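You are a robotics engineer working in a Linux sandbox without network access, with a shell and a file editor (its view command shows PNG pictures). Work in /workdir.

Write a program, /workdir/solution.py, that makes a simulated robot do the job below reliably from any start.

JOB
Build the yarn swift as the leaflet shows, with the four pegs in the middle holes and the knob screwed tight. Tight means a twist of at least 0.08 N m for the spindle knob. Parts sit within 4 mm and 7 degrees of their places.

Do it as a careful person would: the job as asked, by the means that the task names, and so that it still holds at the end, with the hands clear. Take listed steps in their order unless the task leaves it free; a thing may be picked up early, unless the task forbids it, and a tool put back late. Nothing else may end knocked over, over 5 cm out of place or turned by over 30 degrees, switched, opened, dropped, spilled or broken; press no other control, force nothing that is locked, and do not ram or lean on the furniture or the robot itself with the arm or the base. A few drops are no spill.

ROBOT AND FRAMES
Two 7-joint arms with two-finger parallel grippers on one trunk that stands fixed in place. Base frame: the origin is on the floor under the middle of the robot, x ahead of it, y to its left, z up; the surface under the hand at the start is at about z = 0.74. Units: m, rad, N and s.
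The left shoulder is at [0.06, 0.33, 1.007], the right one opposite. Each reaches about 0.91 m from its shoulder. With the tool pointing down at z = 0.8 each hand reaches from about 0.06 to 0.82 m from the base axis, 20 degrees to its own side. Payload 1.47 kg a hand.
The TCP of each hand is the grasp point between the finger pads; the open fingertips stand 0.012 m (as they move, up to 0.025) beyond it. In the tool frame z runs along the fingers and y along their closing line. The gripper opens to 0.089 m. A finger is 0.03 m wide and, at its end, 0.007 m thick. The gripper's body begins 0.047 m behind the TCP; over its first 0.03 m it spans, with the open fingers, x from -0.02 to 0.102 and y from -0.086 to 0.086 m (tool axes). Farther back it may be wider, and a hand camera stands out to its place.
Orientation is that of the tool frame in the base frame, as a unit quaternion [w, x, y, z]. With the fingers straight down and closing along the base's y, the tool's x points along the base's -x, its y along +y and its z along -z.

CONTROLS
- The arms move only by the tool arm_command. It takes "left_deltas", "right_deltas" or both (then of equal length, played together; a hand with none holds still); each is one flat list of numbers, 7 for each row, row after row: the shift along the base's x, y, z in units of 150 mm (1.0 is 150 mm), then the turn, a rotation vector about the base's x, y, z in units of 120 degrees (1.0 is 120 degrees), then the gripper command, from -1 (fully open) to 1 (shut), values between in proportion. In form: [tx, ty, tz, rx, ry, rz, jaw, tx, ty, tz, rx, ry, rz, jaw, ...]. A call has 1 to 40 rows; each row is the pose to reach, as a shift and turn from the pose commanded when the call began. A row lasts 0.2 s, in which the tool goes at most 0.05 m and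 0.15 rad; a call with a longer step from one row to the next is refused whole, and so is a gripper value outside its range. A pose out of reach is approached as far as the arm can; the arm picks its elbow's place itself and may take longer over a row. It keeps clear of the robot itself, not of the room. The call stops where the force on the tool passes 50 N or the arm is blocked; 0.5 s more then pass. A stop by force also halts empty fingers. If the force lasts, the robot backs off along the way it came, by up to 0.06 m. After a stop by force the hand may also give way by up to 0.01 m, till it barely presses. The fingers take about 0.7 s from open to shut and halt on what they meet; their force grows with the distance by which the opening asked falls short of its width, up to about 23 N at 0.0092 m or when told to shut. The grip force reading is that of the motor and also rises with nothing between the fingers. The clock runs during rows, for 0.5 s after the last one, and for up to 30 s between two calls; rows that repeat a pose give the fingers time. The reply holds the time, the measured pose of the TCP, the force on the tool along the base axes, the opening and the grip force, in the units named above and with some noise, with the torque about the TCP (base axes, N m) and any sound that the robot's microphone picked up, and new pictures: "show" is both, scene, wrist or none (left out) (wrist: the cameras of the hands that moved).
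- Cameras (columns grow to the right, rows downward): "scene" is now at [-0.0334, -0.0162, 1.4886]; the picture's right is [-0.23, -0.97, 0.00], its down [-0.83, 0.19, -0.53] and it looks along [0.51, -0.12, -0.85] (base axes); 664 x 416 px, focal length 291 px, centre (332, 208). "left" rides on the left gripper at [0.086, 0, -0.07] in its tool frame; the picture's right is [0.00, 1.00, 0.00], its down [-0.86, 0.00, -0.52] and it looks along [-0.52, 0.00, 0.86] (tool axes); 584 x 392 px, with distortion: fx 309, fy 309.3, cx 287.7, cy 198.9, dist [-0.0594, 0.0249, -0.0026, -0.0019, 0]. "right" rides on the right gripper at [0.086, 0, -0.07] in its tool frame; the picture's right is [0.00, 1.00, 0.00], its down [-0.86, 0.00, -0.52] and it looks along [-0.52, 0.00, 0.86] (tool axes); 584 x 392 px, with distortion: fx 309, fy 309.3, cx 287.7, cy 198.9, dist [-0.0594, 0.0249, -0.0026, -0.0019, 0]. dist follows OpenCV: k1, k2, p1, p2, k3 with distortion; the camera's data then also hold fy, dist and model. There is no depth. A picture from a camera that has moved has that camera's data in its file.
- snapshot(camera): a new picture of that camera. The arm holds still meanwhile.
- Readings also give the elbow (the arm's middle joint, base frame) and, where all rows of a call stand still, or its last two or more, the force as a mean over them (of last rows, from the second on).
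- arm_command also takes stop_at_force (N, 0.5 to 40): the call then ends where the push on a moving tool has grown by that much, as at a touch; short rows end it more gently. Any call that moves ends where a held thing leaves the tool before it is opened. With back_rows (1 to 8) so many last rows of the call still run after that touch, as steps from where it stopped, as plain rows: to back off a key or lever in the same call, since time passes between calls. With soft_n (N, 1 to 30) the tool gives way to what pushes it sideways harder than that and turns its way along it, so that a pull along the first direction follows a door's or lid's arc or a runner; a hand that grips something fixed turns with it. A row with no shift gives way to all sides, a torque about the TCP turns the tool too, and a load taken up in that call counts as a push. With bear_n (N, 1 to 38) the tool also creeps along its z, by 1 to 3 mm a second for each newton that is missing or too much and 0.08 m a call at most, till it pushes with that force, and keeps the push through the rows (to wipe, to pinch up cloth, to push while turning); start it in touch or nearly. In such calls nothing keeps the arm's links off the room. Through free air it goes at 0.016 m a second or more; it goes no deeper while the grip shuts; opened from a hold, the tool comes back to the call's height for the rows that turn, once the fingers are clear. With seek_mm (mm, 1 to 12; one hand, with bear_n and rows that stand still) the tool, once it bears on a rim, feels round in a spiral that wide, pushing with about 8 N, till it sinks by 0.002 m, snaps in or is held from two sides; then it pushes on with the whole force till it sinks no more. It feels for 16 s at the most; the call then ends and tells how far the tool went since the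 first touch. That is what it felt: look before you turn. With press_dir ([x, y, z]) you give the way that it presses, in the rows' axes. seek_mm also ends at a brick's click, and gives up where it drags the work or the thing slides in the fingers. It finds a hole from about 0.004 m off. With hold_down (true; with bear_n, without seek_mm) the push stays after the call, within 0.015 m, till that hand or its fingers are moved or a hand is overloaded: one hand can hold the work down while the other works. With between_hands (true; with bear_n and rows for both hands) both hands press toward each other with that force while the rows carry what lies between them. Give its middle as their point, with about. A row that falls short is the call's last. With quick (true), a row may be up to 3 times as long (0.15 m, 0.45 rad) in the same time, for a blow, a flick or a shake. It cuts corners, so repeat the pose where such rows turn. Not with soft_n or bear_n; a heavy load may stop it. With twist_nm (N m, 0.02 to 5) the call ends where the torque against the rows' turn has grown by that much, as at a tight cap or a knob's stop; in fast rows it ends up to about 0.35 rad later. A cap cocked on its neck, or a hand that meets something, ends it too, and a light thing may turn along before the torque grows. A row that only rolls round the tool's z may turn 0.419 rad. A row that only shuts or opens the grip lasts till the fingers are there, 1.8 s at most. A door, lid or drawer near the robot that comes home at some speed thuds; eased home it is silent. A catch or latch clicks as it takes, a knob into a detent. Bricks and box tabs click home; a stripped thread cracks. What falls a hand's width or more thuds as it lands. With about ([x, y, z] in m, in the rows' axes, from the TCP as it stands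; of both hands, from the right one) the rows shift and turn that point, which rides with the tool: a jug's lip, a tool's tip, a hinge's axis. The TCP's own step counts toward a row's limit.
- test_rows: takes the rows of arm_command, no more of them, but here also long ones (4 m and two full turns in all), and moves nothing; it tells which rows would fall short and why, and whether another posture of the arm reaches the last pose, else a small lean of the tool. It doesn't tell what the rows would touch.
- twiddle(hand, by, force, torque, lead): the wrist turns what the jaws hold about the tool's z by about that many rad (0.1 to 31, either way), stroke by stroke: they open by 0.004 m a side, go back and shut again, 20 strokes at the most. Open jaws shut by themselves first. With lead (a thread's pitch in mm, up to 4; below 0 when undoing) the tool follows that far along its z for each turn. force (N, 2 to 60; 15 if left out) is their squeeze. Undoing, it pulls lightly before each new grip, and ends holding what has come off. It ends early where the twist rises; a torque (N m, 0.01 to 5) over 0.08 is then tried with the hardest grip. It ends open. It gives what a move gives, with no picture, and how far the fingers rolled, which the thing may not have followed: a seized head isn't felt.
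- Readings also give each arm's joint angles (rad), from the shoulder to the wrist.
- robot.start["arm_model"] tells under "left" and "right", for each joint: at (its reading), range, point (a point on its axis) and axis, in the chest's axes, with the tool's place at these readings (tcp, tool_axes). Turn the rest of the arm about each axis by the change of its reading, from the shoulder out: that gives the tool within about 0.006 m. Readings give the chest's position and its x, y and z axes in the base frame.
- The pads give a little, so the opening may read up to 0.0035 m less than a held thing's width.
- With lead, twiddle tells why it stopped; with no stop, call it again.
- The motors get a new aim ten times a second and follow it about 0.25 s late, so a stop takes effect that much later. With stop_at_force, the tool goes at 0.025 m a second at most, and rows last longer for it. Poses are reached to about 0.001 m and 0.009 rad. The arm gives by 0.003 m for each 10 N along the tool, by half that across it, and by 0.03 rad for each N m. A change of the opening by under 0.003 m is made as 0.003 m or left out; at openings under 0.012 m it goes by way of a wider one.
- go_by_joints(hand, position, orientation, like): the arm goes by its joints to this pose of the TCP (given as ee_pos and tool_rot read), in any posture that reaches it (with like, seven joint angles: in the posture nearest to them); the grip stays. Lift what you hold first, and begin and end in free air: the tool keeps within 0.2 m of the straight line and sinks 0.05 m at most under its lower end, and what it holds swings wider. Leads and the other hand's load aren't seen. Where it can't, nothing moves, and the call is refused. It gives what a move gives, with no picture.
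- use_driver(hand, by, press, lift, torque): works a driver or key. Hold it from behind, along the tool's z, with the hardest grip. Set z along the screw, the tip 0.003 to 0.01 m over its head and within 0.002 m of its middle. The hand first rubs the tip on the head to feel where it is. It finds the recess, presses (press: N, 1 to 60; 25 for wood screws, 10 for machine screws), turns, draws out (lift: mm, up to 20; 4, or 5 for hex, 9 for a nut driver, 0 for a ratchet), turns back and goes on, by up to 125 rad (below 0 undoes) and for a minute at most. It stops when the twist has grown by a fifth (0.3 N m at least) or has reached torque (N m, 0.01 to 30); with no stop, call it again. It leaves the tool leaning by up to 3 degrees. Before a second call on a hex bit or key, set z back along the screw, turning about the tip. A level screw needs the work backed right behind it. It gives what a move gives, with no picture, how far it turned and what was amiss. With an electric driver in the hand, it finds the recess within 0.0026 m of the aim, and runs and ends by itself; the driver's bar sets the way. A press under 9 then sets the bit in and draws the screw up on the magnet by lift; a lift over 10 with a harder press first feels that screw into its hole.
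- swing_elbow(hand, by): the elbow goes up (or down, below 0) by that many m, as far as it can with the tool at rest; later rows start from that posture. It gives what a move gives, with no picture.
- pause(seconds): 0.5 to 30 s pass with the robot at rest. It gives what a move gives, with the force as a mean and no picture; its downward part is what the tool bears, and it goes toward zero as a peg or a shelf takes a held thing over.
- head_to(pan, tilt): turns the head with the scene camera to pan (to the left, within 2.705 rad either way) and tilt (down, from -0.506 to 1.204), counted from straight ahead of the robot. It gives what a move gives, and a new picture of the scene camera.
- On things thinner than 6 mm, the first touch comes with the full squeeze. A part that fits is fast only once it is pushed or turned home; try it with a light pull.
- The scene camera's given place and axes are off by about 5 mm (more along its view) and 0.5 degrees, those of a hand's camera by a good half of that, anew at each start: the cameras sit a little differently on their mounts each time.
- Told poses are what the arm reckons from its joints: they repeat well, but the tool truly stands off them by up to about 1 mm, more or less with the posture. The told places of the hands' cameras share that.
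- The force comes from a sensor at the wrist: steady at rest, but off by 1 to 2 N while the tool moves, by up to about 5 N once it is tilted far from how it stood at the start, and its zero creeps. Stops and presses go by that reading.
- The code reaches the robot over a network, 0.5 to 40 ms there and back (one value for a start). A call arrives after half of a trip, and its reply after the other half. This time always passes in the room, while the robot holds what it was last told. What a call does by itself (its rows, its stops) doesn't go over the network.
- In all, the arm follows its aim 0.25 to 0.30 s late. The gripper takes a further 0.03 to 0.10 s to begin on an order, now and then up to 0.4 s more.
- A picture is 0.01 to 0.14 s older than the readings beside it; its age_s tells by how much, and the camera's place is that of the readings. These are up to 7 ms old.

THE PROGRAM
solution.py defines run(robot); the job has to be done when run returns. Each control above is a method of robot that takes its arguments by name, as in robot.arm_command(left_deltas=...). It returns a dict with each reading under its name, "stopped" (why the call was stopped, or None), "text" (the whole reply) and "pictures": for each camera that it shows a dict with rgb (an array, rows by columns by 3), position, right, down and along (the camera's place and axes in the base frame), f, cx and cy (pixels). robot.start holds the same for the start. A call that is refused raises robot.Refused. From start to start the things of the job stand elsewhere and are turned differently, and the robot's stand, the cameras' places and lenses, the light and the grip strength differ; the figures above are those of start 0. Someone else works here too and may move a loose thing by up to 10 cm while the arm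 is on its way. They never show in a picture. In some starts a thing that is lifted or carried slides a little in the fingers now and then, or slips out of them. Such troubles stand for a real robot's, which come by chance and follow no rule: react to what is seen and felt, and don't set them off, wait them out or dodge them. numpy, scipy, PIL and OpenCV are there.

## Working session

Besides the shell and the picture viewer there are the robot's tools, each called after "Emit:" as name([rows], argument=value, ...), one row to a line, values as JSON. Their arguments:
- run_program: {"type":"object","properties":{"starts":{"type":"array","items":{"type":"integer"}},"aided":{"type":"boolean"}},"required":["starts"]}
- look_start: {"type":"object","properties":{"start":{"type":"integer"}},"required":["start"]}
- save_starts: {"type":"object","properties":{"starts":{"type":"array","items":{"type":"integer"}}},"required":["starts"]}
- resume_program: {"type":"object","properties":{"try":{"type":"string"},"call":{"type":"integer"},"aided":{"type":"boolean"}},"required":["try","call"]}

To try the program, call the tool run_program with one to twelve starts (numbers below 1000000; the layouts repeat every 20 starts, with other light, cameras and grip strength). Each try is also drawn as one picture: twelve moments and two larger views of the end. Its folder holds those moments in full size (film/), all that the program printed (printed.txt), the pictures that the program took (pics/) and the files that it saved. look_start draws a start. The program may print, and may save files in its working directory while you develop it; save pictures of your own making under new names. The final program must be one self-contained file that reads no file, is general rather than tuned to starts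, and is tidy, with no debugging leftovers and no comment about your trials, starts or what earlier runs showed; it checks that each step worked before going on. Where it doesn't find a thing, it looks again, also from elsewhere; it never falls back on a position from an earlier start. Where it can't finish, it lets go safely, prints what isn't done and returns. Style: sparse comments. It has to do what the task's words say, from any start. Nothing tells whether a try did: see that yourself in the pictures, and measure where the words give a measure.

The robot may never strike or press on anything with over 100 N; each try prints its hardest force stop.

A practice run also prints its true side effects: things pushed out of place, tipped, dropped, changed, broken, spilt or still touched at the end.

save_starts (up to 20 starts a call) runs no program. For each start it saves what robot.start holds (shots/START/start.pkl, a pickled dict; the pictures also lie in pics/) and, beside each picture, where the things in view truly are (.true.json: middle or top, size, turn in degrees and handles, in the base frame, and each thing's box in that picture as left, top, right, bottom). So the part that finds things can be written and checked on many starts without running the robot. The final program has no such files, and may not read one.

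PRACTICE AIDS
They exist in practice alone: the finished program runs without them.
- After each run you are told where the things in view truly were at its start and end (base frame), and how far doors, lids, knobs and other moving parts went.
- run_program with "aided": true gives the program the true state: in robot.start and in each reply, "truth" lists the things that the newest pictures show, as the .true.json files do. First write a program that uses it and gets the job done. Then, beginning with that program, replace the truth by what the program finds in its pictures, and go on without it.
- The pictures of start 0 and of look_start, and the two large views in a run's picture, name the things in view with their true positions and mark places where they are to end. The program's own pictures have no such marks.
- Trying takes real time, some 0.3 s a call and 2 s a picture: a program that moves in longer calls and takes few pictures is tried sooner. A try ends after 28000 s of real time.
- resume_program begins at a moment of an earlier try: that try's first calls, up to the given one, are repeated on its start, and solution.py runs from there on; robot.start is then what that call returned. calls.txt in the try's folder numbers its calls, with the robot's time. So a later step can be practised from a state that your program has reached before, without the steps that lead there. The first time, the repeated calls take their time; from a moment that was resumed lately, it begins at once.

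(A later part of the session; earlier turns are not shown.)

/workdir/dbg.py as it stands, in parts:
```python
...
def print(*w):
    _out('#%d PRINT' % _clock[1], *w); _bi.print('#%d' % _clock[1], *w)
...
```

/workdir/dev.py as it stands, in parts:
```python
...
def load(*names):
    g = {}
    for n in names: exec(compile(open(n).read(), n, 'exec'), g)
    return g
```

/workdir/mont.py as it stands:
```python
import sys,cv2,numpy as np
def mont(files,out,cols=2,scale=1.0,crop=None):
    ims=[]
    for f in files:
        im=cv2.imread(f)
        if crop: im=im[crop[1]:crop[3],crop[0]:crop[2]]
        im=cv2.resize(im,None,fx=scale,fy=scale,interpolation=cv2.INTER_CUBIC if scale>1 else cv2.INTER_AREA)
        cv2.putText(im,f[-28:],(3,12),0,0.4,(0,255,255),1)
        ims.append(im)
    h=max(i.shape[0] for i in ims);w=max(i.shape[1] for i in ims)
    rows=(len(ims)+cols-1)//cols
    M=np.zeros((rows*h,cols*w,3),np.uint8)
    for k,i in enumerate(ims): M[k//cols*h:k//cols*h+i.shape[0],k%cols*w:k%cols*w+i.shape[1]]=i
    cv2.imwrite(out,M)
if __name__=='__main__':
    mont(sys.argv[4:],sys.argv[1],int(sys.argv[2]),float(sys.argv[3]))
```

```bash
cd /workdir && cat > t38.py <<'E'
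import numpy as np
# start: foot(x,y,yaw) cross(x,y,yaw) ring(x,y) arm(x,y,yaw) arm(x,y,yaw) 4 pegs(x,y) knob(x,y)
D = """171 478 -4 29 478 -4 -60 478 -4 479 -4 30 478 -4 -60 424 91 533 -100 574 50 383 -58 478 -4
172 493 -61 -53 493 -61 37 493 -61 493 -60 -54 493 -60 35 584 3 559 -148 428 28 403 -123 493 -61
173 402 50 -62 402 50 28 402 50 402 50 -62 402 50 30 350 147 497 105 306 -5 454 -47 402 50
174 457 -35 -93 456 -36 -3 456 -35 456 -36 -94 457 -36 176 449 -146 566 -43 463 74 347 -28 457 -35
175 530 -33 -9 529 -33 82 529 -33 529 -34 -9 529 -33 -99 512 -142 547 75 421 -17 638 -51 530 -33
176 407 26 -39 407 26 52 406 26 407 26 -38 407 26 52 474 113 494 -41 339 -60 320 93 407 26
177 554 -64 33 554 -64 -56 554 -64 554 -64 34 554 -64 -56 492 27 616 -155 645 -3 463 -126 554 -64
178 551 -66 31 551 -66 -58 552 -66 551 -67 31 552 -67 -59 457 -124 609 -161 645 -9 494 27 551 -66
179 558 -49 60 558 -49 -29 558 -50 558 -50 62 558 -49 -28 505 -146 655 -101 610 47 461 3 558 -49
180 387 -66 -43 387 -66 48 387 -66 387 -66 137 387 -66 47 312 -147 462 14 306 9 467 -142 387 -66
181 515 -13 173 515 -13 84 516 -13 515 -13 -6 515 -13 -96 504 -122 526 97 406 -2 625 -24 515 -13
182 517 25 173 517 25 84 517 25 517 25 -6 517 25 -96 408 36 506 -84 626 15 528 134 517 25
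183 450 -14 -149 450 -14 -58 450 -15 450 -15 32 450 -15 -58 392 78 508 -108 357 -73 544 43 450 -14
184 406 59 -160 406 59 -70 406 59 406 59 20 406 59 -70 444 -44 303 22 509 97 368 162 406 59
185 492 6 129 492 6 40 492 6 493 6 -50 493 6 39 407 -63 421 90 564 -77 578 76 492 6
186 541 -77 148 541 -77 58 542 -77 542 -77 -33 542 -77 56 480 -168 450 -17 603 15 634 -137 541 -77
187 416 52 37 416 52 -51 416 52 416 52 36 416 52 125 479 -37 326 -12 352 142 505 117 416 52
188 558 -93 -139 558 -92 -48 558 -93 559 -93 -139 558 -93 -49 631 -175 476 -165 486 -10 641 -20 558 -93
189 354 5 -44 354 4 46 354 4 354 4 -44 354 4 46 275 81 431 84 433 -72 278 -74 354 5
190 482 3 5 482 3 -84 482 3 483 3 -174 483 3 -84 592 14 472 113 373 -8 494 -107 482 3
191 477 -7 24 477 -7 -65 476 -7 476 -6 25 476 -6 -65 377 -53 524 -106 429 93 576 41 477 -7
192 489 -71 -57 489 -71 34 488 -71 488 -71 -58 488 -71 -147 580 -11 547 -164 429 22 396 -131 489 -71
193 413 72 -69 413 73 21 413 72 412 71 -68 412 71 21 515 110 453 -30 371 173 310 32 413 72
194 466 -25 -101 466 -24 -11 467 -25 466 -25 -102 466 -25 169 358 -5 489 83 574 -45 444 -132 466 -25"""
w = lambda a, p: (a + p / 2) % p - p / 2
for l in D.split('\n'):
    v = np.array(l.split(), float); s, f, c, r, a1, a2, pegs, k = v[0], v[1:4], v[4:7], v[7:9], v[9:12], v[12:15], v[15:23].reshape(4, 2), v[23:25]
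    d = max(np.linalg.norm(p[:2] - f[:2]) for p in (c, r, a1, a2, k))
    ang = max(abs(w(c[2] - f[2] - 90, 180)), abs(w(a1[2] - f[2], 180)), abs(w(a2[2] - f[2] - 90, 180)))
    holes = lambda arms: np.array([a[:2] + t * 110 * np.array([np.cos(np.radians(a[2])), np.sin(np.radians(a[2]))]) for a in arms for t in (-1, 1)])
    pm = lambda h: np.linalg.norm(pegs[None] - h[:, None], axis=2).min(1).max()
    print(int(s), 'centre %.1f mm, angle %.0f deg, peg to hole %.1f mm, peg to foot-aligned place %.1f mm' % (d, ang, pm(holes([a1, a2])), pm(holes([f, f + [0, 0, 90]]))))
E
python3 t38.py; grep -n pause runs/045_start194/calls.txt | tail -8; tail -2 runs/045_start194/calls.txt; cat runs/04[45]_*/printed.txt | grep -v built | sort | uniq -c; for s in 183 192; do ls runs/045_start$s/pics | grep png | sed -n 30,56p | tr '\n' ' '; echo; done
```

```text
171 centre 1.0 mm, angle 1 deg, peg to hole 1.2 mm, peg to foot-aligned place 1.7 mm
172 centre 1.0 mm, angle 2 deg, peg to hole 1.7 mm, peg to foot-aligned place 4.7 mm
173 centre 0.0 mm, angle 2 deg, peg to hole 0.7 mm, peg to foot-aligned place 4.0 mm
174 centre 1.4 mm, angle 1 deg, peg to hole 1.0 mm, peg to foot-aligned place 2.5 mm
175 centre 1.4 mm, angle 1 deg, peg to hole 1.0 mm, peg to foot-aligned place 1.3 mm
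176 centre 1.0 mm, angle 1 deg, peg to hole 0.8 mm, peg to foot-aligned place 2.7 mm
177 centre 0.0 mm, angle 1 deg, peg to hole 0.5 mm, peg to foot-aligned place 2.4 mm
178 centre 1.4 mm, angle 1 deg, peg to hole 1.4 mm, peg to foot-aligned place 1.5 mm
179 centre 1.0 mm, angle 2 deg, peg to hole 1.8 mm, peg to foot-aligned place 3.5 mm
180 centre 0.0 mm, angle 1 deg, peg to hole 1.1 mm, peg to foot-aligned place 1.1 mm
181 centre 1.0 mm, angle 1 deg, peg to hole 0.8 mm, peg to foot-aligned place 2.5 mm
182 centre 0.0 mm, angle 1 deg, peg to hole 1.5 mm, peg to foot-aligned place 3.4 mm
183 centre 1.0 mm, angle 1 deg, peg to hole 0.8 mm, peg to foot-aligned place 2.7 mm
184 centre 0.0 mm, angle 0 deg, peg to hole 0.7 mm, peg to foot-aligned place 0.7 mm
185 centre 1.0 mm, angle 1 deg, peg to hole 1.3 mm, peg to foot-aligned place 3.7 mm
186 centre 1.0 mm, angle 2 deg, peg to hole 1.0 mm, peg to foot-aligned place 3.9 mm
187 centre 0.0 mm, angle 2 deg, peg to hole 1.2 mm, peg to foot-aligned place 3.4 mm
188 centre 1.0 mm, angle 1 deg, peg to hole 1.3 mm, peg to foot-aligned place 1.3 mm
189 centre 1.0 mm, angle 0 deg, peg to hole 1.2 mm, peg to foot-aligned place 0.6 mm
190 centre 1.0 mm, angle 1 deg, peg to hole 0.8 mm, peg to foot-aligned place 2.4 mm
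191 centre 1.4 mm, angle 1 deg, peg to hole 1.5 mm, peg to foot-aligned place 3.6 mm
192 centre 1.0 mm, angle 1 deg, peg to hole 0.8 mm, peg to foot-aligned place 2.1 mm
193 centre 1.4 mm, angle 1 deg, peg to hole 1.0 mm, peg to foot-aligned place 3.1 mm
194 centre 1.0 mm, angle 1 deg, peg to hole 1.1 mm, peg to foot-aligned place 2.0 mm
260:260 475.7 s pause
261:261 476.7 s pause
263:263 478.7 s pause
264:264 479.7 s pause
265:265 480.7 s pause
267:267 482.7 s pause
268:268 483.7 s pause
269:269 484.7 s pause
428 718.9 s snapshot
429 723.1 s arm_command
      2 lay the spindle foot: the spindle foot slipped out of the fingers
      2 put the cross foot on: the cross foot slipped out of the fingers
      2 put the lower arm on: the lower arm slipped out of the fingers
      2 put the upper arm on: the fingers met something at the upper arm
      4 put the upper arm on: the upper arm slipped out of the fingers
099_right.png 101_right.png 108_right.png 111_right.png 114_right.png 117_right.png 120_right.png 123_right.png 125_right.png 134_right.png 139_left.png 141_left.png 147_left.png 149_scene.png 151_left.png 153_left.png 157_right.png 159_right.png 161_right.png 163_right.png 166_right.png 168_right.png 171_right.png 176_left.png 178_scene.png 181_left.png 183_left.png 
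098_right.png 100_right.png 102_right.png 109_right.png 114_left.png 116_left.png 119_left.png 123_left.png 125_left.png 127_left.png 134_left.png 137_left.png 140_left.png 145_left.png 148_left.png 150_scene.png 153_left.png 155_left.png 158_left.png 162_left.png 164_left.png 166_left.png 168_left.png 175_left.png 180_right.png 182_right.png 185_right.png 
```

View /workdir/start0/pics/000_scene.png

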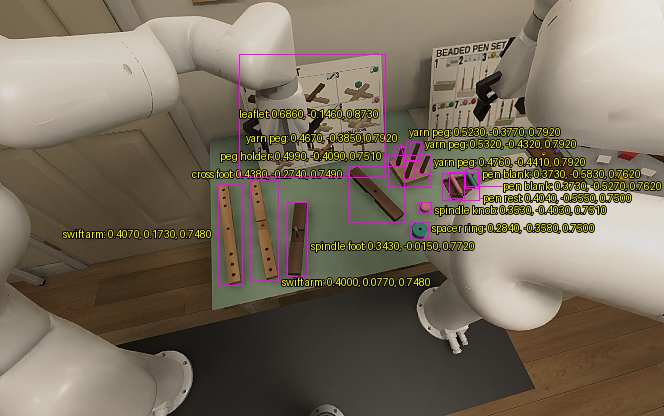

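```bash
cd /workdir && ls start0/pics shots/0 shots/0/pics 2>/dev/null; python3 - <<'E'
import json,glob
for f in glob.glob('/workdir/shots/0/pics/*scene*true.json')[:1]:
    d=json.load(open(f))
    for t in (d if isinstance(d,list) else d.get('things',d)):
        print(json.dumps(t)[:400])
E
ls runs/045_start194/film; ls v | head -80 | tr '\n' ' '
```

```text
shots/0:
pics
start.pkl

shots/0/pics:
000_left.json
000_left.png
000_left.true.json
000_right.json
000_right.png
000_right.true.json
000_scene.json
000_scene.png
000_scene.true.json

start0/pics:
000_left.json
000_left.png
000_right.json
000_right.png
000_scene.json
000_scene.png
{"name": "spindle foot", "centre": [0.343, -0.015, 0.772], "size": [0.22, 0.036, 0.064], "yaw": -15.0, "tilt": 0, "foot_top_z": [0.74, 0.804], "box": [287, 202, 307, 276]}
{"name": "cross foot", "centre": [0.438, -0.274, 0.749], "size": [0.22, 0.036, 0.018], "yaw": 23.0, "tilt": 180, "foot_top_z": [0.74, 0.758], "box": [349, 166, 404, 222]}
{"name": "spacer ring", "centre": [0.284, -0.358, 0.75], "size": [0.048, 0.048, 0.02], "yaw": -82.0, "tilt": 0, "foot_top_z": [0.74, 0.76], "box": [411, 222, 428, 239]}
{"name": "swift arm", "centre": [0.4, 0.077, 0.748], "size": [0.32, 0.03, 0.016], "yaw": 3.0, "tilt": 0, "foot_top_z": [0.74, 0.756], "box": [250, 180, 278, 280]}
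{"name": "swift arm", "centre": [0.407, 0.173, 0.748], "size": [0.32, 0.03, 0.016], "yaw": 3.0, "tilt": 180, "foot_top_z": [0.74, 0.756], "box": [218, 184, 242, 285]}
{"name": "yarn peg", "centre": [0.467, -0.385, 0.792], "size": [0.016, 0.016, 0.09], "yaw": -81.0, "tilt": 0, "foot_top_z": [0.747, 0.837], "box": [404, 160, 414, 179]}
{"name": "yarn peg", "centre": [0.476, -0.441, 0.792], "size": [0.016, 0.016, 0.09], "yaw": -81.0, "tilt": 0, "foot_top_z": [0.747, 0.837], "box": [419, 155, 430, 174]}
{"name": "yarn peg", "centre": [0.523, -0.377, 0.792], "size": [0.016, 0.016, 0.09], "yaw": -81.0, "tilt": 0, "foot_top_z": [0.747, 0.837], "box": [395, 147, 405, 166]}
{"name": "yarn peg", "centre": [0.532, -0.432, 0.792], "size": [0.016, 0.016, 0.09], "yaw": -81.0, "tilt": 0, "foot_top_z": [0.747, 0.837], "box": [410, 142, 421, 161]}
{"name": "spindle knob", "centre": [0.353, -0.403, 0.751], "size": [0.031, 0.031, 0.022], "yaw": 127.0, "tilt": 0, "foot_top_z": [0.74, 0.762], "box": [419, 202, 431, 213]}
{"name": "leaflet", "centre": [0.686, -0.146, 0.873], "size": [0.42, 0.193, 0.265], "yaw": -88.0, "tilt": 0, "foot_top_z": [0.74, 1.005], "box": [239, 54, 385, 177]}
{"name": "pen blank", "centre": [0.373, -0.527, 0.762], "size": [0.012, 0.012, 0.163], "yaw": -90.0, "tilt": 90, "foot_top_z": [0.754, 0.77], "box": [449, 172, 464, 198]}
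{"name": "pen blank", "centre": [0.373, -0.583, 0.762], "size": [0.012, 0.012, 0.163], "yaw": -90.0, "tilt": 90, "foot_top_z": [0.754, 0.77], "box": [465, 169, 478, 188]}
{"name": "pen rest", "centre": [0.404, -0.555, 0.75], "size": [0.104, 0.08, 0.021], "yaw": -90.0, "tilt": 0, "foot_top_z": [0.74, 0.761], "box": [442, 173, 479, 200]}
{"name": "peg holder", "centre": [0.499, -0.409, 0.751], "size": [0.096, 0.096, 0.022], "yaw": -81.0, "tilt": 0, "foot_top_z": [0.74, 0.762], "box": [388, 155, 430, 187]}
{"name": "end knob", "centre": [0.304, -0.695, 0.747], "size": [0.013, 0.013, 0.014], "yaw": -90.0, "tilt": 0, "foot_top_z": [0.74, 0.754]}
00_0s.png
01_24s.png
02_63s.png
03_86s.png
04_116s.png
05_169s.png
06_213s.png
07_301s.png
08_383s.png
09_476s.png
10_655s.png
11_723s.png
329.png 331.png a.png b.png c4.png c6.png lay.pkl m157.png m159.png o1.txt o2.txt 
```

```bash
cd /workdir && cmp solution.py final_043.py && cat > solution.py <<'E'
def run(robot):
    for _ in range(3):
        r = robot.pause(seconds=0.5)
        print('held', r['left_ft_torque'], r['right_ft_torque'], r['left_opening'], r['right_opening'])
    side = 'left' if robot.start['left_ee_pos'][2] < robot.start['right_ee_pos'][2] else 'right'
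    robot.arm_command(**{side + '_deltas': [0, 0, 0, 0, 0, 0, -0.3] * 5 + [0, 0, 0.2, 0, 0, 0, -0.3] * 2})
    for _ in range(3):
        r = robot.pause(seconds=0.5)
        print('free', side, r[side + '_ft_torque'])
    robot.snapshot(camera=side)
E
P=runs/045_start183/pics; Q=runs/045_start192/pics; python3 mont.py v/m183.png 3 0.75 $P/139_left.png $P/141_left.png $P/147_left.png $Q/137_left.png $Q/140_left.png $Q/145_left.png
```

```text
(no output)
```

Emit:
resume_program(try="045_start194", call=269)

```text
start 194: the program ran to its end; ended at 493 s after 8 calls; force stops 0; side effects: none; picture: runs/046_start194/film.png
truly, at the start (base frame, m): 
truly, at the end (base frame, m): spindle foot middle [0.466, -0.023, 0.772], turned -102.0 degrees; cross foot middle [0.466, -0.023, 0.749], turned -11.0 degrees; spacer ring middle [0.467, -0.023, 0.768], turned 170.0 degrees; swift arm middle [0.466, -0.022, 0.786], turned -100.0 degrees; swift arm middle [0.466, -0.023, 0.786], turned 170.0 degrees; yarn peg middle [0.434, -0.296, 0.792], turned -71.0 degrees; yarn peg middle [0.452, -0.348, 0.792], turned -71.0 degrees; yarn peg middle [0.487, -0.277, 0.792], turned -71.0 degrees; yarn peg middle [0.505, -0.33, 0.792], turned -71.0 degrees; spindle knob middle [0.466, -0.023, 0.806], turned 56.0 degrees; leaflet middle [0.746, -0.08, 0.873], turned -91.0 degrees; peg holder middle [0.47, -0.313, 0.751], turned -71.0 degrees; pen blank middle [0.423, -0.427, 0.762], turned -90.0 degrees; pen rest middle [0.454, -0.455, 0.75], turned -90.0 degrees
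held [0.02, 0.04, -0.01] [-0.04, 0.01, 0.13] 0.0445 0.0296
held [0.04, 0.04, -0.01] [-0.02, 0.05, 0.13] 0.0445 0.0296
held [0.03, 0.02, -0.01] [-0.06, 0.07, 0.12] 0.0445 0.0296
free right [-0.01, 0.01, 0.0]
free right [0.0, 0.02, 0.0]
free right [-0.01, -0.02, -0.01]
```

```bash
cd /workdir && cp final_043.py solution.py && cmp solution.py runs/045_start194/solution.py && echo restored
```

```text
restored
```

View /workdir/v/m183.png

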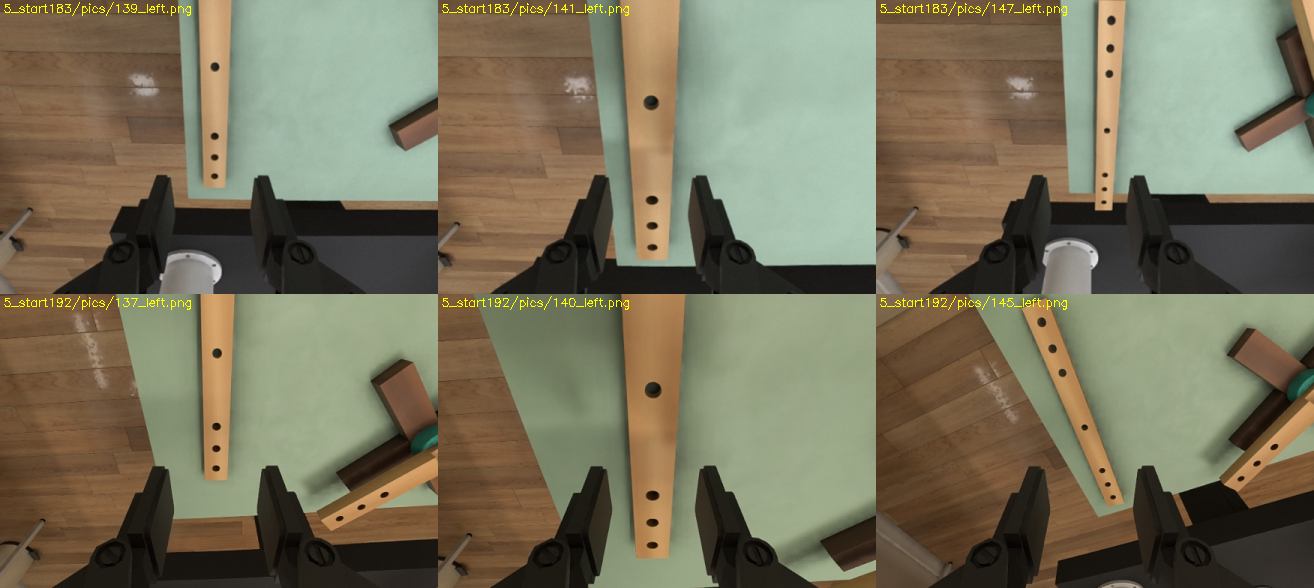

